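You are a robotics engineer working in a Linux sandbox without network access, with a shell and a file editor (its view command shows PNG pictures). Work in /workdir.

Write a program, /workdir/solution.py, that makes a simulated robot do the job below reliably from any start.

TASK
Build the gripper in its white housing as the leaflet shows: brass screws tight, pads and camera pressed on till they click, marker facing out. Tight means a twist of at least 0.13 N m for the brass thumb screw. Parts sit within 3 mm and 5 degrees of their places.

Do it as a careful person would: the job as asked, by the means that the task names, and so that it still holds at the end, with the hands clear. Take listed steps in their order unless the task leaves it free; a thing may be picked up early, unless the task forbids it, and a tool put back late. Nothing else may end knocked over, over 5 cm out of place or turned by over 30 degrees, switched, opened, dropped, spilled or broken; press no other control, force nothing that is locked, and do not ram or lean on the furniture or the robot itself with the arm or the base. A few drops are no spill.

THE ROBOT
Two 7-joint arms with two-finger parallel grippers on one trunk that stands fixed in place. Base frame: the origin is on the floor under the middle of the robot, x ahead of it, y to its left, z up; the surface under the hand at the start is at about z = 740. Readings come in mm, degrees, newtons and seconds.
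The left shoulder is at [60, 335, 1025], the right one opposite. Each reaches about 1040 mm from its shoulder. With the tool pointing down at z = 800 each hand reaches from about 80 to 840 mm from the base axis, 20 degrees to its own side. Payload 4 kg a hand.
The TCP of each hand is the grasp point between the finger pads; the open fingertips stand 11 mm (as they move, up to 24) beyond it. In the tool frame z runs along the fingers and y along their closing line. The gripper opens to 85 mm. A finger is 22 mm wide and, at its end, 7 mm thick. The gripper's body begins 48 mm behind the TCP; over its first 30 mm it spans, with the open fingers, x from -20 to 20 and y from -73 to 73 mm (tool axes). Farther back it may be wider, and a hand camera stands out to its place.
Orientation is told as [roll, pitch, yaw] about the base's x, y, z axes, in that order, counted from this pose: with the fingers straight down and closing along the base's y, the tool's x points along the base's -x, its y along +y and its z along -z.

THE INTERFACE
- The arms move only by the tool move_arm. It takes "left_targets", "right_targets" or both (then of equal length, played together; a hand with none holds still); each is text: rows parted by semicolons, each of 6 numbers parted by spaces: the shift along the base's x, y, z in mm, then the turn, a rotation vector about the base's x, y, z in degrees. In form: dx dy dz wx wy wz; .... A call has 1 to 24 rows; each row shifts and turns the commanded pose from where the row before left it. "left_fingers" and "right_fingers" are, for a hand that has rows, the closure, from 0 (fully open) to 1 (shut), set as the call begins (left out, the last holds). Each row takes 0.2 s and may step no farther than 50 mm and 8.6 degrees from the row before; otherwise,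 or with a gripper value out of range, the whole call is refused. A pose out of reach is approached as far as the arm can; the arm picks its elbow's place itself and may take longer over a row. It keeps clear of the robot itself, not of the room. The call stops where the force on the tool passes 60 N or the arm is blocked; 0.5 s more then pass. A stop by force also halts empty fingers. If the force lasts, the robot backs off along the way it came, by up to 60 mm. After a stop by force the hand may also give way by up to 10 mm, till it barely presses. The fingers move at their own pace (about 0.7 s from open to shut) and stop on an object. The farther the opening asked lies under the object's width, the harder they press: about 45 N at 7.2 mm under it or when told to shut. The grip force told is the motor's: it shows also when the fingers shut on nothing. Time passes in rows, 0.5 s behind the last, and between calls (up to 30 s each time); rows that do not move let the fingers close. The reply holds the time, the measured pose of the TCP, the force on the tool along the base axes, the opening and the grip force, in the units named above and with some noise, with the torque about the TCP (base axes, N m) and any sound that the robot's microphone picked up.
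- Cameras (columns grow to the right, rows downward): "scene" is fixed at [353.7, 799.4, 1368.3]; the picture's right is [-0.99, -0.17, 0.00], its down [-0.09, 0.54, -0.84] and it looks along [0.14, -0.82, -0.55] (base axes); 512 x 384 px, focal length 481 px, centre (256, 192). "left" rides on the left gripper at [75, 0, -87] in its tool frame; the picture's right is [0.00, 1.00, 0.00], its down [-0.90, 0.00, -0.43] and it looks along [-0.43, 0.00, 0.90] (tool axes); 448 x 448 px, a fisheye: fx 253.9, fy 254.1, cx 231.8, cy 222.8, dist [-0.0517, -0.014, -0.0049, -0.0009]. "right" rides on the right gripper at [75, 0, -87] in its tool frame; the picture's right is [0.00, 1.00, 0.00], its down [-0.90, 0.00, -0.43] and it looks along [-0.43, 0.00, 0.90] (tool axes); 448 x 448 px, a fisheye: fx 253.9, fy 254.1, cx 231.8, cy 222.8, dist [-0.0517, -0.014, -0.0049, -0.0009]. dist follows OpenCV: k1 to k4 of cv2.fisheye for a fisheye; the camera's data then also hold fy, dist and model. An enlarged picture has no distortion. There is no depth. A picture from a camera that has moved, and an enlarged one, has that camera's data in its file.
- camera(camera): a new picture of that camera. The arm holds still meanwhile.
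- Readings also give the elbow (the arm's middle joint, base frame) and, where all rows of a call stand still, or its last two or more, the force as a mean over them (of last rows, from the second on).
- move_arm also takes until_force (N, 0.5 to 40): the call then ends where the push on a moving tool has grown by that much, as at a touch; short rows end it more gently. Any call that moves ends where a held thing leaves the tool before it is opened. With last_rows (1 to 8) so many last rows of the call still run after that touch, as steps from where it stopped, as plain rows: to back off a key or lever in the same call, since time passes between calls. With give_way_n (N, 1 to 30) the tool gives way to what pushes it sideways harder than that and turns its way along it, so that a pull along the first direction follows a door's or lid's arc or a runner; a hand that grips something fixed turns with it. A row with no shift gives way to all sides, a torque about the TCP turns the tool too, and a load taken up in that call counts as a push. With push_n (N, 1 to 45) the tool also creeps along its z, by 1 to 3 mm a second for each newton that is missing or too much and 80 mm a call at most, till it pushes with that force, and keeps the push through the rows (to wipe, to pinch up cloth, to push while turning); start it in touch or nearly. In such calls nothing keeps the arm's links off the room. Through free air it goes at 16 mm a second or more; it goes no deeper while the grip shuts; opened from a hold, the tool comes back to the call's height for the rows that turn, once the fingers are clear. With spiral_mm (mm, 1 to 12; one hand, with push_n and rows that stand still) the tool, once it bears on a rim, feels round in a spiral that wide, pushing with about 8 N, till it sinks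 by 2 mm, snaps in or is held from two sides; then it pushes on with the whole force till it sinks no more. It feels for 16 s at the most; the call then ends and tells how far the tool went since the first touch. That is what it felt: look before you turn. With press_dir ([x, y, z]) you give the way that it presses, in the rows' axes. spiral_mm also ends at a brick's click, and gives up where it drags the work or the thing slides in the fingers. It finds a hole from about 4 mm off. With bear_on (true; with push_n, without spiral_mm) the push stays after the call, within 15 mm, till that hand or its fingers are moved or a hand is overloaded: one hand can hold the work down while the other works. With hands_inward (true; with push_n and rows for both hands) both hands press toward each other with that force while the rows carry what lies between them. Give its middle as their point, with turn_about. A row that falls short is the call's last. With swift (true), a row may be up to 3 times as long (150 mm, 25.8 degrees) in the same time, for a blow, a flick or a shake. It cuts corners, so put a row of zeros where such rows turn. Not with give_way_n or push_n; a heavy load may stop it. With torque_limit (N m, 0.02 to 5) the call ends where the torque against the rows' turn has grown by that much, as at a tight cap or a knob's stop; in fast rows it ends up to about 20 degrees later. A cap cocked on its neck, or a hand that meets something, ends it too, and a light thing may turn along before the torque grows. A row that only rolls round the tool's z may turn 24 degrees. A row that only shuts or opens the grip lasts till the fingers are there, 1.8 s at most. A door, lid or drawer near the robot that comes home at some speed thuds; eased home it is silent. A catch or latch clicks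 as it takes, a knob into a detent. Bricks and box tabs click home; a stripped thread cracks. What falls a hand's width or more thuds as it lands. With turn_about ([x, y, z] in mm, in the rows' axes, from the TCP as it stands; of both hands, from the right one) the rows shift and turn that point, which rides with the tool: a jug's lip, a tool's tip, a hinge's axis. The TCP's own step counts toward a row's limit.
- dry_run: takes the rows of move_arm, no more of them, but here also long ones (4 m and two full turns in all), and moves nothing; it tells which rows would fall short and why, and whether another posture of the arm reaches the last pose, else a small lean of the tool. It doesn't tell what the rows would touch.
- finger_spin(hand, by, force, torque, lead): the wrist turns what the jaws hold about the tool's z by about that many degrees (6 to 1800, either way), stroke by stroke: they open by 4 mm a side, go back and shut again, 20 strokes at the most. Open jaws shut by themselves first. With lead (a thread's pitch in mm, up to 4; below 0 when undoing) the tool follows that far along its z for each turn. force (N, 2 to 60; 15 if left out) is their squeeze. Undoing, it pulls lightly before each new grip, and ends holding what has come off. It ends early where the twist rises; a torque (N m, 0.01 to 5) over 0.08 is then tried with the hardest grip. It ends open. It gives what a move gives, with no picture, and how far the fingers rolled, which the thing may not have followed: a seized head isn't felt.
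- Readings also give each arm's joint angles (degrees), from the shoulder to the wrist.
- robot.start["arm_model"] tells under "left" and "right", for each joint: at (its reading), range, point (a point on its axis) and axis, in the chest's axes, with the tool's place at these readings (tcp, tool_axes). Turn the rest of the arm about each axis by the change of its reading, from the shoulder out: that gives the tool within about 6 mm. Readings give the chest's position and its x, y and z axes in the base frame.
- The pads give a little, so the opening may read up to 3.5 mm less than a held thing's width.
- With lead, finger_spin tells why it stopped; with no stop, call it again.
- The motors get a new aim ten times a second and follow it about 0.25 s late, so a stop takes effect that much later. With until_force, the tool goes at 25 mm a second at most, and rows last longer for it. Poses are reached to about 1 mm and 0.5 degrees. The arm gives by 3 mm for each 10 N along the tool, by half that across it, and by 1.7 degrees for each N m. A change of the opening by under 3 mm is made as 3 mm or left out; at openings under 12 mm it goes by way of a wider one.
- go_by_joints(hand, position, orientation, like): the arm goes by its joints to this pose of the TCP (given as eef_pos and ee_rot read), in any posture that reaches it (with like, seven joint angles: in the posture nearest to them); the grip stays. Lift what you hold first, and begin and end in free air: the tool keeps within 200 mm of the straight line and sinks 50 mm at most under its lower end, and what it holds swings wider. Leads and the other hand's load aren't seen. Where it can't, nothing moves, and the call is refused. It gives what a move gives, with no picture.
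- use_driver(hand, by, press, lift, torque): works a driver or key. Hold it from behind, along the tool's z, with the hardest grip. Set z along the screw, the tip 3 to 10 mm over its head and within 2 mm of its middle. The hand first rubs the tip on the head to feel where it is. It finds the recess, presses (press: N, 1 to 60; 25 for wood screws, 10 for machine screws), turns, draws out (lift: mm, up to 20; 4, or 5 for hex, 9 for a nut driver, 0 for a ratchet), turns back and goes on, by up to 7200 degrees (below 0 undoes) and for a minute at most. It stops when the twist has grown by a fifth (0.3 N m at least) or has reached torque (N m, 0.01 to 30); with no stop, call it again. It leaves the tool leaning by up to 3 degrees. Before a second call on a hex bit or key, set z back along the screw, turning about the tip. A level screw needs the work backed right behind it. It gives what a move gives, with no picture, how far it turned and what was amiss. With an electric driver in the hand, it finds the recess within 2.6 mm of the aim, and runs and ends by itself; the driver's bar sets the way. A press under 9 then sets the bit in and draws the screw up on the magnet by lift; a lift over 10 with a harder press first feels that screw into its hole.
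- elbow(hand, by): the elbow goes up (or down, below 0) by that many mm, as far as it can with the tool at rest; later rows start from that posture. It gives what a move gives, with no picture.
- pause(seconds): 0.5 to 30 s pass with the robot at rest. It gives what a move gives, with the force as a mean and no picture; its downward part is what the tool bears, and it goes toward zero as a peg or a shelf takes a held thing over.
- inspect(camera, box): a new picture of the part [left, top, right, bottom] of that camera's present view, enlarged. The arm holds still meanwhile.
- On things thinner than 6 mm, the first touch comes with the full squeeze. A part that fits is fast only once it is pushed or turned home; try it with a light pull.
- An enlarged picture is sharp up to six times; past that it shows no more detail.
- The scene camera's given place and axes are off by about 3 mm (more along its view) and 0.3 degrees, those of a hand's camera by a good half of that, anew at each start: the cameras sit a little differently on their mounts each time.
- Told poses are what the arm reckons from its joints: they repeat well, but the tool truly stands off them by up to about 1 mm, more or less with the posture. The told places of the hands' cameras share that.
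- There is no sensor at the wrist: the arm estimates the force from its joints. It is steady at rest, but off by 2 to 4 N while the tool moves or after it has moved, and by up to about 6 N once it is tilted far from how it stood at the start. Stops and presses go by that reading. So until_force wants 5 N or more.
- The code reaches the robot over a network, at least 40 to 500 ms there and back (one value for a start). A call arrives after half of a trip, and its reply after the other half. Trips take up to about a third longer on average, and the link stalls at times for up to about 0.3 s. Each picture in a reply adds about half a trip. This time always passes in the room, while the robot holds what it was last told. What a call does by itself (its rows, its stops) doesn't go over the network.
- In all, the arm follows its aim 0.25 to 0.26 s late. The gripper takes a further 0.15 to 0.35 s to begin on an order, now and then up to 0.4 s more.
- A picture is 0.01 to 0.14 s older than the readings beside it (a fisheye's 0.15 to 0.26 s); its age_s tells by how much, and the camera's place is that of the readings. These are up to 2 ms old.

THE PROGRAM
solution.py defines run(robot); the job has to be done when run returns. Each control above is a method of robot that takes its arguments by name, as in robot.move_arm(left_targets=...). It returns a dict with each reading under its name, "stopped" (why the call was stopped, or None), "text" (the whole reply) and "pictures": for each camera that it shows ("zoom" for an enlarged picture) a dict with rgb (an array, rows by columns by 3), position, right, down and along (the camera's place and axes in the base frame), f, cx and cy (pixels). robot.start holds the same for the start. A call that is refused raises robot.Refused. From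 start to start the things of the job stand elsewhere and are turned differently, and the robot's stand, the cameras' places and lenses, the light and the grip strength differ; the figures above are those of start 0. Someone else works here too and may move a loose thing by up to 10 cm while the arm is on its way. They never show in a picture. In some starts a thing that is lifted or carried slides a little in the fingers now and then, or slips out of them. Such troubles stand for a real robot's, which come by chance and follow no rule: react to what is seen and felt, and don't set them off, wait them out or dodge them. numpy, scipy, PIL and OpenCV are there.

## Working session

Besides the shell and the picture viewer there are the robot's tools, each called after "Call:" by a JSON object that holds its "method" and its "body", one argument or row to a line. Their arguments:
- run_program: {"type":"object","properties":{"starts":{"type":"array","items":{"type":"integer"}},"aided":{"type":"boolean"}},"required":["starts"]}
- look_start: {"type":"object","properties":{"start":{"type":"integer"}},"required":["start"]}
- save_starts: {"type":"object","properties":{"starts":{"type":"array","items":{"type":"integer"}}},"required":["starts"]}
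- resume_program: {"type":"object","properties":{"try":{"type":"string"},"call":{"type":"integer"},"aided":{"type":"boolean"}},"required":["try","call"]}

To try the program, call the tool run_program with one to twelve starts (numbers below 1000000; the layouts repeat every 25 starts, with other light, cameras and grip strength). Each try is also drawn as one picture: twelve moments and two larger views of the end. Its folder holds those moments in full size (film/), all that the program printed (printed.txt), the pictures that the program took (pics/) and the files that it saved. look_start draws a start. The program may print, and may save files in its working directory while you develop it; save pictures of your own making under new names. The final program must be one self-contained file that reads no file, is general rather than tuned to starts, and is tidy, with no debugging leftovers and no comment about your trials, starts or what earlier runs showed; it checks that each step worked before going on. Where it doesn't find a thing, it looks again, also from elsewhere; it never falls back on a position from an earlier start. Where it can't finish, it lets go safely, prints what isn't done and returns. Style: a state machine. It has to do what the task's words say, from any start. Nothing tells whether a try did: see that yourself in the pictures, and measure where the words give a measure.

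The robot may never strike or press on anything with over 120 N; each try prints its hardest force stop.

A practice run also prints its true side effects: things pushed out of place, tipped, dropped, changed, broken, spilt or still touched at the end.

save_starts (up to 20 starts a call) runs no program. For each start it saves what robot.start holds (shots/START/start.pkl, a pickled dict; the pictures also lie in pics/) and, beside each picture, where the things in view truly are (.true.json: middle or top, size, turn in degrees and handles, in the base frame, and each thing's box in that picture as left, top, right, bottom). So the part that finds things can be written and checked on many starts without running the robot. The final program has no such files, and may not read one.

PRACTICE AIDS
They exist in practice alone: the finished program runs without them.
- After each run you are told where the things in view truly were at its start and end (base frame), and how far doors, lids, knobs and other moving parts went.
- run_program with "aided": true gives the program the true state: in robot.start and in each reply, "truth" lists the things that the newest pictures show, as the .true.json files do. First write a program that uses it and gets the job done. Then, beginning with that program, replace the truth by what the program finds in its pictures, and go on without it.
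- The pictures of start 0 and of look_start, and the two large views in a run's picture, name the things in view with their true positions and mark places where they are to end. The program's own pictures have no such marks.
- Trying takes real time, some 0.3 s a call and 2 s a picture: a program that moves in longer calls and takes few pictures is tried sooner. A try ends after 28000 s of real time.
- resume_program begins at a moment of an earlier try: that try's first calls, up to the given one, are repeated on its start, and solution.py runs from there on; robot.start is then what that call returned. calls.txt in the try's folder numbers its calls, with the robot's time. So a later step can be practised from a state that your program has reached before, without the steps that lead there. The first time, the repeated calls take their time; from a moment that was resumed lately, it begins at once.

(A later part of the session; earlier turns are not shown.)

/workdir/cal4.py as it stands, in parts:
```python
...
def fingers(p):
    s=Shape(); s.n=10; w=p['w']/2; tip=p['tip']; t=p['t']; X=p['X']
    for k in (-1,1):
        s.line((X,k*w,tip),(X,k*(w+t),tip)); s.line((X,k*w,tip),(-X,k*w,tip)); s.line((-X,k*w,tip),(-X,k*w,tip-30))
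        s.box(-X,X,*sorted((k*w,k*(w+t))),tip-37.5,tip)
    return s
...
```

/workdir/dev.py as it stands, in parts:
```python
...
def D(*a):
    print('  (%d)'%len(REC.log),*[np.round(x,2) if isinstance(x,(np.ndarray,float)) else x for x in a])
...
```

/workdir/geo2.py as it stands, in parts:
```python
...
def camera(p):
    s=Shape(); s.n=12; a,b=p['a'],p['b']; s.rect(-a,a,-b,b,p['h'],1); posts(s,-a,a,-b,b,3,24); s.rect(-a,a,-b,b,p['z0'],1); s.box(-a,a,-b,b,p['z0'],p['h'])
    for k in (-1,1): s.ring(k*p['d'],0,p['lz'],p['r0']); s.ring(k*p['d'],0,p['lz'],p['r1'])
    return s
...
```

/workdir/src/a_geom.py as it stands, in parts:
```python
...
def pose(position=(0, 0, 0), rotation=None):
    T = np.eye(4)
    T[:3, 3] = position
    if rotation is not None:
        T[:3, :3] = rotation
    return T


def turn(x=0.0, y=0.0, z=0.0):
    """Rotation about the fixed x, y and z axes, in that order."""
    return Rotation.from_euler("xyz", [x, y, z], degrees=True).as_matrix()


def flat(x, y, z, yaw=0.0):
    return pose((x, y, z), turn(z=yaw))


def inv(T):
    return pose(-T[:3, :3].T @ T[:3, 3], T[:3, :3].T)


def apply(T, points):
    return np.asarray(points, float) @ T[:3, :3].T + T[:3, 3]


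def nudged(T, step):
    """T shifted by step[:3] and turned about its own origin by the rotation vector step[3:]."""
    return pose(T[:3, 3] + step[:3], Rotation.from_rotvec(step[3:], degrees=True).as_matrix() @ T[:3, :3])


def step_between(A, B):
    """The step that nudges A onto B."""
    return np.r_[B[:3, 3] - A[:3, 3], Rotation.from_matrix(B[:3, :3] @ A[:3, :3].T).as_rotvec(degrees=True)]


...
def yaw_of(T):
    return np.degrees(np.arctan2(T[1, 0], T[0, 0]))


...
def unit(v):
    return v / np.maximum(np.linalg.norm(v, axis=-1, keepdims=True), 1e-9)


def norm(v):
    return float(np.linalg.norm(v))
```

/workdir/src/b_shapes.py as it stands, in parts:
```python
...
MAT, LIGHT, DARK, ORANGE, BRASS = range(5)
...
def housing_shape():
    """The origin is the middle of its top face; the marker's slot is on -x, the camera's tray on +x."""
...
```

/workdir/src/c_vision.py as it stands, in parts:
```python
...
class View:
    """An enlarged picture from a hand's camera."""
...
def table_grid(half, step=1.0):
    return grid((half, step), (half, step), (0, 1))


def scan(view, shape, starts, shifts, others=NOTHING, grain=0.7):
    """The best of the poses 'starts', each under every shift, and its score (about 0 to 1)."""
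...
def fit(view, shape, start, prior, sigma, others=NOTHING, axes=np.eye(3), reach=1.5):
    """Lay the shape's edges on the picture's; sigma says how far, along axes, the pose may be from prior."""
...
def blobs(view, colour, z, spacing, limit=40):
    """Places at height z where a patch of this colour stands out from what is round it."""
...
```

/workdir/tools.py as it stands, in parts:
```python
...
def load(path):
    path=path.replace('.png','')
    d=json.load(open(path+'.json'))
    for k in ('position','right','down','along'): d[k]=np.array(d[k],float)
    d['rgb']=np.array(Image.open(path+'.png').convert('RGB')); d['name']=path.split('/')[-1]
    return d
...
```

```bash
cd /workdir && cat tools.py mont.py; ls runs runs/009_start0 runs/009_start1; python3 - <<'E'
import pickle,numpy as np
np.set_printoptions(precision=2,suppress=True,linewidth=170)
s,log=pickle.load(open('runs/009_start1/rec.pkl','rb'))
for k,v in s['arm_model'].items():
    print(k)
    for a,b in v.items(): print('  ',a,b)
for n,k,r in log[-3:]:
    print(n,k); print(r['text'])
E
```

```text
import json, glob, numpy as np, cv2
from PIL import Image
from common import proj
def load(path):
    path=path.replace('.png','')
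    d=json.load(open(path+'.json'))
    for k in ('position','right','down','along'): d[k]=np.array(d[k],float)
    d['rgb']=np.array(Image.open(path+'.png').convert('RGB')); d['name']=path.split('/')[-1]
    return d
def ray(p,u,v):
    d=p['right']*(u-p['cx'])/p['f']+p['down']*(v-p['cy'])/p['f']+p['along']; return d/np.linalg.norm(d)
def tri(obs):
    A=np.zeros((3,3)); b=np.zeros(3)
    for p,u,v in obs:
        d=ray(p,u,v); M=np.eye(3)-np.outer(d,d); A+=M; b+=M@p['position']
    X=np.linalg.solve(A,b)
    return X,[np.round(proj(p,X)[0]-[u,v],1).tolist() for p,u,v in obs]
def ortho(p,c,z,half,res=0.2,yaw=0,grid=10,gain=1.0):
    hx,hy=half if hasattr(half,'__len__') else (half,half)
    a=np.arange(-hx,hx,res); b=np.arange(hy,-hy,-res)
    A,B=np.meshgrid(a,b); cs,sn=np.cos(np.radians(yaw)),np.sin(np.radians(yaw))
    P=np.stack([c[0]+cs*A-sn*B,c[1]+sn*A+cs*B,np.full_like(A,z)],-1).reshape(-1,3)
    uv=proj(p,P).reshape(A.shape+(2,)).astype(np.float32)
    im=cv2.remap(p['rgb'],uv[...,0],uv[...,1],cv2.INTER_CUBIC)
    im=np.clip(im*gain,0,255).astype(np.uint8)
    if grid:
        o=im.copy()
        for g in np.arange(-200,200,grid):
            x=int(round((g+hx)/res)); y=int(round((hy-g)/res))
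            cv2.line(o,(x,0),(x,im.shape[0]),(0,255,255),1); cv2.line(o,(0,y),(im.shape[1],y),(0,255,255),1)
        im=cv2.addWeighted(im,.75,o,.25,0)
        for g in np.arange(-200,200,grid):
            x=int(round((g+hx)/res)); y=int(round((hy-g)/res))
            cv2.putText(im,'%g'%g,(x+1,10),0,.35,(255,255,0)); cv2.putText(im,'%g'%g,(0,y-1),0,.35,(255,255,0))
    return im
def tile(ims,out,cols=3):
    h=max(i.shape[0] for i in ims); w=max(i.shape[1] for i in ims)
    W=np.zeros((h*((len(ims)+cols-1)//cols),w*cols,3),np.uint8)
    for k,i in enumerate(ims): W[h*(k//cols):h*(k//cols)+i.shape[0],w*(k%cols):w*(k%cols)+i.shape[1]]=i
    Image.fromarray(W).save(out)
import sys,glob
from PIL import Image, ImageDraw
def mont(files,out,cols=3,scale=1.0):
    ims=[Image.open(f).convert('RGB') for f in files]
    w=int(max(i.width for i in ims)*scale); h=int(max(i.height for i in ims)*scale)
    W=Image.new('RGB',(w*cols,h*((len(ims)+cols-1)//cols)))
    for k,(f,im) in enumerate(zip(files,ims)):
        im=im.resize((int(im.width*scale),int(im.height*scale)),Image.LANCZOS)
        ImageDraw.Draw(im).text((3,3),f.split('/')[-1],fill=(255,255,0))
        W.paste(im,(w*(k%cols),h*(k//cols)))
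    W.save(out)
if __name__=='__main__':
    mont(sys.argv[4:],sys.argv[1],int(sys.argv[2]),float(sys.argv[3]))
runs:
002_start0
003_start0
004_start0
005_start0
006_start0
007_start0
008_start0
009_start0
009_start1

runs/009_start0:
calls.txt
film
film.png
pics
printed.txt
rec.pkl
solution.py

runs/009_start1:
calls.txt
film
film.png
pics
printed.txt
rec.pkl
solution.py
left
   at [38.44, 30.32, 62.55, 86.02, -27.05, 80.05, -154.47]
   range [[-175.0, 175.0], [-126.0, 126.0], [-175.0, 175.0], [2.0, 145.0], [-175.0, 175.0], [-117.0, 117.0], [-175.0, 175.0]]
   point [[60.0, 330.0, -128.4], [63.3, 334.2, 0.0], [150.5, 273.2, 181.6], [235.7, 201.8, 360.4], [422.9, 285.0, 321.6], [517.1, 329.8, 303.4], [517.3, 329.7, 135.9]]
   axis [[0.0, 0.0, -1.0], [0.6217, 0.7833, 0.0], [0.3954, -0.3139, 0.8632], [-0.3134, 0.8373, 0.448], [0.8888, 0.4248, -0.1722], [-0.4312, 0.9023, 0.0001], [0.0005, 0.0003, -1.0]]
   slides [False, False, False, False, False, False, False]
   tcp [517.4, 329.8, -6.1]
   tool_axes [[-1.0, -0.0003, -0.0005], [-0.0003, 1.0, 0.0003], [0.0005, 0.0003, -1.0]]
right
   at [-1.34, 31.37, -38.05, 75.97, 19.1, 79.0, 143.82]
   range [[-175.0, 175.0], [-126.0, 126.0], [-175.0, 175.0], [2.0, 145.0], [-175.0, 175.0], [-117.0, 117.0], [-175.0, 175.0]]
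   point [[60.0, -330.0, -128.4], [59.9, -335.4, 0.0], [169.2, -344.3, 179.6], [275.4, -341.8, 361.3], [437.3, -215.9, 323.6], [521.2, -154.4, 303.4], [521.1, -154.2, 136.0]]
   axis [[0.0, 0.0, 1.0], [0.0235, 0.9997, 0.0], [-0.5204, 0.0122, -0.8539], [-0.5077, 0.7996, 0.3208], [-0.7923, -0.5796, 0.1906], [-0.5905, 0.8071, -0.0003], [-0.0004, 0.0001, 1.0]]
   slides [False, False, False, False, False, False, False]
   tcp [521.2, -154.3, -6.1]
   tool_axes [[-1.0, -0.0002, -0.0004], [-0.0002, 1.0, -0.0001], [0.0004, -0.0001, -1.0]]
inspect {'camera': 'right', 'box': [127, 66, 333, 271]}
1.67 times; it has an f, cx and cy of its own
move_arm {'right_targets': '-0.150 -30.210 7.319 -1.795 -0.140 6.759; -0.150 -30.210 7.319 -1.702 -0.067 6.784; -0.150 -30.210 7.319 -1.609 0.006 6.807; -0.150 -30.210 7.319 -1.516 0.080 6.828; -0.150 -30.210 7.319 -1.422 0.154 6.847; -0.150 -30.210 7.319 -1.328 0.227 6.864; -0.150 -30.210 7.319 -1.233 0.302 6.879; -0.150 -30.210 7.319 -1.139 0.376 6.891; -0.150 -30.210 7.319 -1.044 0.450 6.902; -0.150 -30.210 7.319 -0.949 0.525 6.910; -0.150 -30.210 7.319 -0.854 0.599 6.917; -0.150 -30.210 7.319 -0.759 0.674 6.921; -0.150 -30.210 7.319 -0.664 0.748 6.923'}
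clock: 33.1
left_eef_pos: [380.8, 470.5, 1059.3]
left_ee_rot: [0.0, -0.1, 90.1]
left_force: [-0.4, -1.2, -1.5]
left_wrist_torque: [0.05, -0.18, 0.08]
left_opening: 85.1
left_finger_force: 0.0
left_joint angles: [25.2, 60.1, 128.4, 99.1, -49.6, 116.9, -175.5]
left_elbow: [399.0, 188.1, 1229.9]
right_eef_pos: [381.6, -470.2, 1059.2]
right_ee_rot: [-0.2, 0.1, -90.1]
right_force: [-0.6, -0.4, 0.9]
right_wrist_torque: [-0.13, -0.25, 0.11]
right_opening: 85.1
right_finger_force: 0.0
right_joint angles: [-19.1, 6.2, 5.2, 97.4, -0.5, 76.6, 114.3]
right_elbow: [102.1, -350.1, 1442.8]
right joints allow a turn about the tool's z of: [290.0, -60.0]
chest position: [-0.2, 0.1, 1024.8]
chest axes: [[1.0, 0.0, 0.0], [0.0, 1.0, 0.0], [0.0, 0.0, 1.0]]
move_arm {'left_targets': '-0.600 -15.233 -7.466 -0.255 -0.967 6.923; -0.600 -15.233 -7.466 -0.374 -0.944 6.921; -0.600 -15.233 -7.466 -0.492 -0.920 6.917; -0.600 -15.233 -7.466 -0.611 -0.896 6.910; -0.600 -15.233 -7.466 -0.729 -0.873 6.902; -0.600 -15.233 -7.466 -0.847 -0.849 6.891; -0.600 -15.233 -7.466 -0.965 -0.825 6.879; -0.600 -15.233 -7.466 -1.082 -0.802 6.864; -0.600 -15.233 -7.466 -1.199 -0.778 6.847; -0.600 -15.233 -7.466 -1.317 -0.755 6.828; -0.600 -15.233 -7.466 -1.433 -0.732 6.807; -0.600 -15.233 -7.466 -1.549 -0.708 6.784; -0.600 -15.233 -7.466 -1.665 -0.685 6.759'}
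clock: 33.9
left_eef_pos: [380.0, 468.2, 1058.2]
left_ee_rot: [0.0, -0.1, 90.6]
left_force: [0.2, -1.7, -1.1]
left_wrist_torque: [0.11, -0.12, 0.1]
left_opening: 85.1
left_finger_force: 0.0
left_joint angles: [25.5, 60.3, 128.8, 99.5, -49.6, 116.9, -175.8]
left_elbow: [399.2, 186.2, 1228.9]
left hand out of reach, approached as far as the arm can: row 1 (row 1: joint 6, 7 at its end (1 is at the shoulder); short by 15.0 mm and 6.0 degrees)
right_eef_pos: [381.6, -470.2, 1059.2]
right_ee_rot: [-0.3, 0.0, -90.1]
right_force: [-0.5, -0.4, 0.6]
right_wrist_torque: [-0.13, -0.23, 0.1]
right_opening: 85.1
right_finger_force: 0.0
right_joint angles: [-19.1, 6.2, 5.2, 97.5, -0.4, 76.6, 114.2]
right_elbow: [102.1, -350.1, 1442.8]
left joints allow a turn about the tool's z of: [360.0, 0.0]
chest position: [-0.2, 0.1, 1024.8]
chest axes: [[1.0, 0.0, 0.0], [0.0, 1.0, 0.0], [0.0, 0.0, 1.0]]
```

View /workdir/start0/pics/000_scene.png

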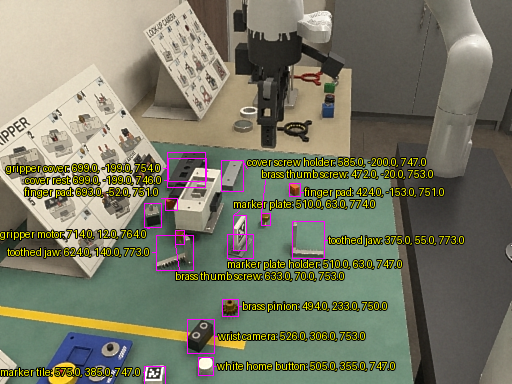

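```bash
cd /workdir && python3 - <<'E'
import pickle,numpy as np
np.set_printoptions(precision=1,suppress=True,linewidth=170)
for i in range(12):
    s=pickle.load(open(f'shots/{i}/start.pkl','rb'))
    print(i,np.array(s['chest position']),*[ (h[0],np.array(s[h+'_eef_pos']),np.array(s[h+'_ee_rot'])[2],np.array(s[h+'_joint angles']).round().astype(int).tolist()) for h in('left','right')])
s,log=pickle.load(open('runs/009_start0/rec.pkl','rb'))
for n,k,r in log:
    if n=='move_arm':
        h='left' if 'left_targets' in k else 'right'
        print(h,np.array(r[h+'_eef_pos']),np.array(r[h+'_ee_rot']),np.array(r[h+'_joint angles']),np.array(r[h+'_elbow']))
E
```

```text
0 [   0.2   -0.2 1025. ] ('l', array([ 437.2,  143.2, 1051.9]), np.float64(0.1), [-1, 20, -39, 86, 13, 79, 142]) ('r', array([ 509.9, -187.1, 1022. ]), np.float64(0.0), [-11, 31, -47, 80, 22, 79, 143])
1 [  -0.2    0.1 1024.8] ('l', array([ 517.2,  330. , 1018.8]), np.float64(0.0), [38, 30, 62, 86, -27, 80, -154]) ('r', array([ 521.2, -154.1, 1018.7]), np.float64(0.0), [-1, 31, -38, 76, 19, 79, 144])
2 [   0.1   -0.1 1024.9] ('l', array([ 436. ,  146.8, 1071.7]), np.float64(0.0), [-1, 18, -37, 83, 11, 82, 143]) ('r', array([ 501.3, -209.9, 1048.1]), np.float64(0.0), [-18, 30, -56, 79, 25, 83, 143])
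3 [   0.1    0.1 1024.6] ('l', array([ 420.8,  185.2, 1076.9]), np.float64(0.0), [2, 12, -25, 88, 5, 81, 153]) ('r', array([ 444.8, -117. , 1076.8]), np.float64(0.0), [12, 20, -25, 79, 8, 83, 144])
4 [   0.     0.  1024.7] ('l', array([ 449. ,   99.6, 1093.4]), np.float64(0.0), [16, 21, -23, 74, 8, 87, 142]) ('r', array([ 439. , -320.3, 1115.8]), np.float64(0.0), [-51, 27, -83, 82, 27, 94, 150])
5 [   0.     0.1 1024.8] ('l', array([ 463.4,  283.4, 1064. ]), np.float64(0.0), [-34, 23, -60, 86, 20, 82, 154]) ('r', array([ 440.1, -132.4, 1098.3]), np.float64(0.0), [5, 19, -32, 77, 10, 87, 143])
6 [  -0.     0.1 1024.8] ('l', array([ 498.6,  215.9, 1037.9]), np.float64(0.0), [-24, 36, -69, 81, 33, 85, 136]) ('r', array([ 423.3, -179.8, 1108.6]), np.float64(0.0), [-15, 17, -51, 82, 13, 88, 145])
7 [   0.     0.1 1024.8] ('l', array([ 502.7,  206.3, 1052. ]), np.float64(0.0), [-7, 25, -35, 78, 14, 81, 152]) ('r', array([ 482.4, -252. , 1038.4]), np.float64(-0.1), [-32, 33, -71, 86, 31, 83, 140])
8 [   0.2   -0.1 1024.7] ('l', array([ 454.8,  298.1, 1032.2]), np.float64(0.1), [-44, 32, -77, 92, 31, 81, 144]) ('r', array([ 433.9, -150.8, 1074.4]), np.float64(-0.1), [-4, 19, -42, 84, 13, 82, 142])
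9 [  -0.1   -0.  1024.9] ('l', array([ 496.2,  221.8, 1036. ]), np.float64(0.0), [-16, 27, -47, 82, 20, 79, 148]) ('r', array([ 464.5, -282.7, 1027.3]), np.float64(0.0), [-40, 33, -76, 91, 32, 81, 141])
10 [  -0.2    0.2 1024.9] ('l', array([ 497.6,  220. , 1061.2]), np.float64(0.1), [-24, 33, -67, 78, 30, 88, 139]) ('r', array([ 488.5, -238.7, 1058.4]), np.float64(0.0), [-26, 30, -63, 81, 26, 85, 144])
11 [   0.1   -0.1 1024.6] ('l', array([ 473.2,  267.6, 1096.1]), np.float64(0.1), [-33, 27, -68, 79, 25, 90, 148]) ('r', array([ 423.6, -179.4, 1073.5]), np.float64(0.0), [-16, 18, -52, 87, 14, 82, 143])
left [ 379.1  469.5 1060.3] [-0.1  0.1 90. ] [-33.7   6.2 -10.9  97.5   1.   76.4 112.6] [  94.2  358.9 1442.9]
right [ 574.9  -38.6 1093.3] [  -5.2   11.1 -173.4] [ 25.2  30.6  -7.7  58.1   3.9  79.3 -24.6] [ 255.9 -244.1 1387. ]
right [ 577.3  -32.1 1096.4] [ -6.6  10.9 179.5] [ 26.6  30.9  -6.2  57.1   3.4  79.4 -31.7] [ 254.9 -237.9 1386. ]
right [ 370.5 -259.7  965.8] [ -3.   12.6 179.7] [ 10.3  -1.3  -2.  125.9  -0.3  42.5 -12. ] [  51.  -336.9 1445.1]
right [ 519.7 -256.5  966.1] [ -2.4  12.7 179.5] [  8.6  17.3  -0.1 103.   -0.5  46.8  -8.7] [ 185.1 -317.3 1425.9]
right [ 668.9 -254.5  966.5] [ -1.9  12.6 179.6] [ 7.2 35.9  0.7 72.1 -0.9 59.3 -6.4] [ 304.9 -304.9 1366. ]
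right [ 673.1 -115.9  966.8] [ -4.6  12.1 179.5] [ 19.3  40.8   0.6  63.1  -0.9  63.2 -18.6] [ 321.  -244.  1343.2]
right [ 524.8 -118.   966.1] [ -5.8  11.7 179.3] [ 23.9  22.7  -0.3  94.8  -0.3  49.5 -24.2] [ 211.  -268.9 1413.1]
right [ 378.1 -123.6  966.1] [ -7.2  10.9 179.2] [ 30.    6.7  -3.  117.2   0.5  43.  -33.4] [ 104.9 -310.1 1442.9]
right [ 381.1 -469.1 1059.3] [ -0.1   0.1 -90. ] [-12.4   6.   12.6  97.8  -1.3  76.5 115.3] [ 103.1 -344.9 1443. ]
left [371.5 227.2 965.3] [   4.4   12.2 -179.6] [-11.    0.9 -28.7 123.9  -0.1  42.4 -17.5] [  61.9  337.1 1446. ]
left [520.5 223.2 965.7] [   3.5   12.4 -179.9] [ -7.8  20.7 -27.2 101.   12.9  48.1 -24.2] [ 204.1  356.  1420. ]
left [670.2 220.5 966.3] [   2.4   12.5 -179.8] [ -1.7  38.9 -22.4  69.9  16.7  61.3 -21. ] [ 322.   343.8 1354. ]
left [672.9  80.5 966.3] [   4.9   12.1 -179.3] [ 12.3  44.6 -22.3  59.   18.2  66.2 -32.5] [ 348.1  273.  1326.1]
left [524.3  85.4 965.9] [   6.3   11.6 -179.5] [ 11.2  26.6 -24.3  91.6  14.7  51.4 -39.7] [ 243.2  300.1 1402. ]
left [378.1  92.1 965.4] [   7.9   10.4 -179.6] [ 12.4  10.8 -28.  113.9   8.   43.7 -44.3] [ 134.9  319.9 1439.1]
left [ 378.6  470.7 1060. ] [ 0.2  0.2 89.8] [-34.4   6.5 -11.5  97.2   1.2  76.7 112.9] [  95.  361. 1443.]
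```

```bash
cd /workdir && python3 - <<'E'
import json,glob,numpy as np
for i in range(12):
    seen={}
    for f in sorted(glob.glob(f'shots/{i}/**/*.true.json',recursive=True)):
        d=json.load(open(f))
        if i==0 and not seen: print(json.dumps(d)[:900])
        for t in (d if isinstance(d,list) else d['things']):
            p=t.get('middle') or t.get('top')
            seen[(t['name'],tuple(p))]=t
    print(i,'; '.join(f"{k[0].replace('brass ','').replace('gripper ','')[:12]} {int(k[1][0])},{int(k[1][1])},{t.get('turn')}" for k,t in sorted(seen.items()) if any(w in k[0] for w in('leaflet','housing','cover','holder'))))
E
```

```text
{"time_s": 0.0, "things": [{"name": "gripper motor", "centre": [714.0, 12.0, 764.0], "size": [28.0, 28.0, 49.0], "yaw": -60.0, "tilt": 0, "foot_top_z": [740.0, 789.0], "box": [156, 291, 178, 310]}, {"name": "brass pinion", "centre": [494.0, 233.0, 750.0], "size": [28.0, 28.0, 21.0], "yaw": -41.0, "tilt": 0, "foot_top_z": [740.0, 761.0], "box": [277, 183, 294, 201]}, {"name": "toothed jaw", "centre": [624.0, 140.0, 773.0], "size": [62.0, 33.0, 66.0], "yaw": -140.0, "tilt": 0, "foot_top_z": [740.0, 806.0], "box": [211, 242, 237, 275]}, {"name": "toothed jaw", "centre": [375.0, 55.0, 773.0], "size": [62.0, 33.0, 66.0], "yaw": 6.0, "tilt": 0, "foot_top_z": [740.0, 806.0], "box": [154, 99, 190, 147]}, {"name": "gripper cover", "centre": [699.0, -199.0, 754.0], "size": [164.0, 58.0, 5.0], "yaw": -88.0, "tilt": 0, "foot_top_z": [752.0, 757.0], "box": [54, 268, 102, 296]}, {"name": "marker plateTraceback (most recent call last):
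  File "<stdin>", line 9, in <module>
TypeError: 'NoneType' object is not iterable
```

```bash
cd /workdir && cat > truth.py <<'E'
import json,glob,numpy as np
def truth(i):
    seen={}
    for f in sorted(glob.glob(f'/workdir/shots/{i%25}/**/*.true.json',recursive=True)):
        for t in json.load(open(f))['things']: seen[(t['name'],tuple(t['centre']))]=t
    return list(seen.values())
E
python3 - <<'E'
import sys; sys.path.insert(0,'/workdir')
from truth import *
print([(t['name'],t['size']) for t in truth(0)])
for i in range(12):
    T=truth(i)
    print(i,len(T),'; '.join(f"{t['name'].replace('brass ','').replace('gripper ','')[:11]} {int(t['centre'][0])},{int(t['centre'][1])},{int(t.get('yaw'))}" for t in sorted(T,key=lambda t:t['name']) if any(w in t['name'] for w in('leaflet','housing','gripper cover','screw holder'))))
E
```

```text
[('gripper motor', [28.0, 28.0, 49.0]), ('brass pinion', [28.0, 28.0, 21.0]), ('toothed jaw', [62.0, 33.0, 66.0]), ('toothed jaw', [62.0, 33.0, 66.0]), ('gripper cover', [164.0, 58.0, 5.0]), ('marker plate', [46.0, 8.0, 60.0]), ('finger pad', [15.0, 23.0, 22.0]), ('finger pad', [15.0, 23.0, 22.0]), ('brass thumb screw', [18.0, 18.0, 26.0]), ('brass thumb screw', [18.0, 18.0, 26.0]), ('wrist camera', [42.0, 22.0, 26.0]), ('cover screw holder', [120.0, 32.0, 14.0]), ('marker plate holder', [60.0, 32.0, 14.0]), ('cover rest', [108.0, 70.0, 12.0]), ('white home button', [22.0, 22.0, 15.0]), ('marker tile', [26.0, 26.0, 15.0])]
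0 16 cover screw 585,-200,-90; cover 699,-199,-88
1 16 cover screw 585,-150,-90; cover 686,-131,-104
2 16 cover screw 585,-200,-90; cover 705,-236,-93
3 16 cover screw 585,-150,-90; cover 691,-190,-71
4 16 cover screw 635,-300,-90; cover 741,-296,-96
5 16 cover screw 585,-50,-90; cover 684,-79,-97
6 16 cover screw 585,-150,-90; cover 679,-165,-95
7 16 cover screw 585,-200,-90; cover 679,-194,-83
8 16 cover screw 585,-150,-90; cover 687,-166,-88
9 16 cover screw 585,-200,-90; cover 689,-241,-109
10 16 cover screw 585,-200,-90; cover 685,-235,-93
11 16 cover screw 635,-150,-90; cover 726,-140,-95
```

```bash
cd /workdir && cat > src/d_hand.py <<'E'
# ----------------------------------------------------------------------------------------------
# One arm with its gripper and its camera.
# ----------------------------------------------------------------------------------------------

DOWN = np.diag([-1.0, 1.0, -1.0])
WRIST_LENGTH = 309.5
LONGEST_REACH, SHORTEST_REACH = 728.0, 270.0
ELBOW_UP = (-23, 6, 0, 97, 0, 76, 114)
FULL_OPENING = 85.0
STILL = np.zeros(6)


class Trouble(Exception):
    """A step did not go as planned."""


class Dropped(Trouble):
    """The part has left the fingers."""


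def tool_rotation(yaw, lean=(0.0, 0.0)):
    """Fingers down, turned by yaw, then leaned by a level rotation vector."""
    return Rotation.from_rotvec([*lean, 0], degrees=True).as_matrix() @ turn(z=yaw) @ DOWN


def yaw_and_lean(T):
    R = T[:3, :3] @ DOWN
    yaw = np.degrees(np.arctan2(R[1, 0] - R[0, 1], R[0, 0] + R[1, 1]))
    return yaw, unit(np.array([-R[1, 2], R[0, 2]])) * np.degrees(np.arctan2(np.hypot(R[0, 2], R[1, 2]), R[2, 2]))


def shift(x=0.0, y=0.0, z=0.0):
    return np.array([x, y, z, 0, 0, 0], float)


def as_text(rows):
    return "; ".join(" ".join(f"{value:.3f}" for value in row) for row in rows)


class Hand:
    def __init__(self, robot, side):
        self.robot, self.side = robot, side
        self.sign = 1 if side == "left" else -1
        self.shoulder = np.add((60, self.sign * 335, 0), robot.start["chest position"])
        self.home = pose((380, self.sign * 470, 1060), tool_rotation(self.sign * 90))
        self.lens = robot.start["pictures"][side]
        self.note(robot.start)
        self.aim = self.tool.copy()
        self.told_mount = inv(self.tool) @ self.told_camera(self.lens)
        self.mount = self.told_mount.copy()
        self.mat_tint = None
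        self.housing = None
        self.rested = True

    @staticmethod
    def told_camera(picture):
        axes = np.c_[picture["right"], picture["down"], picture["along"]]
        return pose(picture["position"], Rotation.from_matrix(axes).as_matrix())

    def note(self, reply):
        self.tool = pose(reply[self.side + "_eef_pos"], turn(*reply[self.side + "_ee_rot"]) @ DOWN)
        self.force = np.array(reply[self.side + "_force"])
        self.torque = np.array(reply[self.side + "_wrist_torque"])
        self.opening = reply[self.side + "_opening"]

    def call(self, control, **arguments):
        reply = getattr(self.robot, control)(**arguments)
        if self.side + "_eef_pos" in reply:
            self.note(reply)
        return reply

    def rest(self, seconds=0.5):
        self.call("pause", seconds=seconds)
        self.rested = True

    # Reach

    def arm_span(self, T):
        """From the shoulder to the wrist."""
        return T[:3, 3] - WRIST_LENGTH * T[:3, 2] - self.shoulder

    def bearing(self, point):
        return np.degrees(np.arctan2(point[1] - self.shoulder[1], point[0] - self.shoulder[0]))

    def winding(self, T):
        """How far round its range, 0 to 360, the wrist stands; at 180 the camera is away from the shoulder."""
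        return self.sign * (yaw_and_lean(T)[0] - self.bearing(self.shoulder + self.arm_span(T))) % 360

    def reaches(self, T):
        return SHORTEST_REACH < norm(self.arm_span(T)) < LONGEST_REACH and 30 < self.winding(T) < 330

    def within_reach(self, T):
        """T, drawn in toward the shoulder or pushed out from it where the arm needs that."""
        span_now = self.arm_span(T)
        level = norm(span_now[:2])
        limits = np.sqrt(np.maximum(np.square([SHORTEST_REACH, LONGEST_REACH]) - span_now[2] ** 2, 0))
        return nudged(T, shift(*(span_now[:2] * (np.clip(level, *limits) / level - 1))))

    # Motion

    def play(self, rows, opening=None, **options):
        """One call of move_arm; keeps track of the commanded pose."""
        if opening is not None:
            options[self.side + "_fingers"] = float(np.clip(1 - opening / FULL_OPENING, 0, 1))
        reply = self.call("move_arm", **{self.side + "_targets": as_text(rows)}, **options)
        self.rested = False
        for row in rows:
            self.aim = nudged(self.aim, row)
        error = step_between(self.aim, self.tool)
        if reply["stopped"] or "push_n" in options or norm(error[:3]) > 3 or norm(error[3:]) > 1.5:
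            self.aim = self.tool.copy()
        return reply

    def between(self, A, B, step):
        """Poses from A to B, no more than step mm or 8 degrees apart, with the wrist inside its range."""
        a, b = (np.r_[T[:3, 3], self.bearing(self.shoulder + self.arm_span(T)) + self.sign * self.winding(T),
                      yaw_and_lean(T)[1]] for T in (A, B))
        count = int(max(1, np.ceil(norm((b - a)[:3]) / step), np.ceil((abs(b[3] - a[3]) + norm((b - a)[4:])) / 8)))
        poses = [pose(p[:3], tool_rotation(p[3], p[4:])) for p in np.linspace(a, b, count + 1)[1:]]
        return [self.within_reach(T) for T in poses[:-1]] + [B]

    def follow(self, poses, opening=None, **options):
        rows = [step_between(A, B) for A, B in zip([self.aim] + poses, poses)]
        for first in range(0, len(rows), 24):
            reply = self.play(rows[first:first + 24], opening, **options)
            if reply["stopped"]:
                raise Trouble(f"the {self.side} hand stopped: {reply['stopped']}")
        error = step_between(self.tool, poses[-1])
        if norm(error[:3]) > 6 or norm(error[3:]) > 3:
            raise Trouble(f"the {self.side} hand fell short of its goal")

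    def go(self, goal, step=30.0, opening=None, **options):
        self.follow(self.between(self.aim, goal, step), opening, **options)

    def go_home_by_joints(self):
        """Takes up the elbow-up posture that all other moves count on; only for use high over the table."""
        self.call("go_by_joints", hand=self.side, position=self.home[:3, 3].tolist(),
                  orientation=[0, 0, self.sign * 90], like=list(ELBOW_UP))
        self.aim = self.home.copy()

    def settle(self, goal, within=0.25, tries=4):
        """Work off what the arm is left standing beside its goal; it ignores steps that are too small."""
        for _ in range(tries):
            if not self.rested:
                self.rest()
            error = step_between(self.tool, goal)
            D('settle', error)
            if norm(error[:2]) < within and abs(error[2]) < 0.8 and norm(error[3:]) < 0.3:
                return
            self.play([error + shift(z=3), STILL, shift(z=-3), STILL])

    def lower(self, distance, force=6.0, step=2.0):
        """Straight down until a touch; tells whether there was one."""
        count = int(np.clip(np.ceil(distance / step), 1, 24))
        return bool(self.play([shift(z=-distance / count)] * count, until_force=force)["stopped"])

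    def set_opening(self, opening):
        self.play([STILL], opening)
        for _ in range(4):
            before = self.opening
            self.rest()
            if abs(self.opening - before) < 0.3:
                break

    # Pictures

    def fisheye_pixels(self, points):
        x, y, z = apply(inv(self.tool @ self.mount), points).T
        angle = np.arctan2(np.hypot(x, y), z)
        radius = angle * (1 + sum(k * angle ** (2 * i + 2) for i, k in enumerate(self.lens["dist"])))
        radius = radius / np.maximum(np.hypot(x, y), 1e-9)
        return np.c_[self.lens["cx"] + self.lens["f"] * x * radius, self.lens["cy"] + self.lens["fy"] * y * radius]

    def look(self, points, margin):
        """An enlarged picture that holds these points, with a margin in mm."""
        if not self.rested:
            self.rest()
        points = np.atleast_2d(points)
        pixels = self.fisheye_pixels(points)
        pad = margin * self.lens["f"] / norm(points.mean(axis=0) - (self.tool @ self.mount)[:3, 3])
        middle = (pixels.min(axis=0) + pixels.max(axis=0)) / 2
        half = max(np.ptp(pixels, axis=0).max() / 2 + pad, 30)
        size = np.array(self.lens["rgb"].shape[1::-1])
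        middle = np.clip(middle, 70, size - 70)
        box = np.r_[np.maximum(middle - half, 30), np.minimum(middle + half, size - 30)]
        picture = self.call("inspect", camera=self.side, box=[int(b) for b in box])["pictures"]["zoom"]
        tool = pose(self.tool[:3, 3], self.told_camera(picture)[:3, :3] @ self.told_mount[:3, :3].T)
        view = View(picture, tool, self.mount, self.opening, self.mat_tint)
        self.mat_tint = view.mat_tint
        return view

    def vantage(self, point, distance, winding=180.0, lean=13.0):
        """A tool pose that shows the point clear of the fingers; it leans away from the shoulder as far as it must."""
        bearing = self.bearing(point)
        for more in range(0, 45, 3):
            rotation = tool_rotation(bearing + self.sign * winding, turn(z=bearing)[:2, 1] * -(lean + more))
            sight = rotation @ self.mount[:3, :3] @ unit(np.array([0, -0.22, 1]))
            T = pose(point - distance * sight - rotation @ self.mount[:3, 3], rotation)
            if norm(self.arm_span(T)) < LONGEST_REACH:
                break
        return self.within_reach(T)
E
cat > src/t_survey.py <<'E'

def run(robot):
    L,R=Hand(robot,'left'),Hand(robot,'right')
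    L.go_home_by_joints(); R.go_home_by_joints()
    P=np.array([620,0,818.]); R.go(R.vantage(P,380),45)
    v=R.look(P,230)
    hs=housing_shape(); best=(0,None)
    for b in blobs(v,LIGHT,818,40):
        s=scan(v,hs,[flat(*b,y) for y in range(-12,13,4)],table_grid(40,2.5),grain=2)
        if s[0]>best[0]: best=s
    f=fit(v,hs,best[1],best[1],(5,5,5,.5,.5,3),reach=4); H=f.pose; D('housing',best[0],f.support,f.colour,H[:3,3],yaw_of(H),v.mat_tint)
    for h,ys in ((R,(-230,-80)),(L,(230,80))):
        for y,xs in zip(ys,((-190,-40,110),(110,-40,-190))):
            for x in xs:
                P=apply(H,(x,y,-60))
                h.go(h.vantage(P,310),45); h.look(P,125)
        h.go(h.home,45)
E
cat src/a_geom.py src/b_shapes.py src/c_vision.py src/d_hand.py src/t_survey.py dev.py > solution.py; python3 -c "
exec(open('/workdir/solution.py').read())
T=pose((0,0,0),tool_rotation(130,(10,-20))); print(yaw_and_lean(T))"
```

```text
(np.float64(130.0), array([ 10., -20.]))
```

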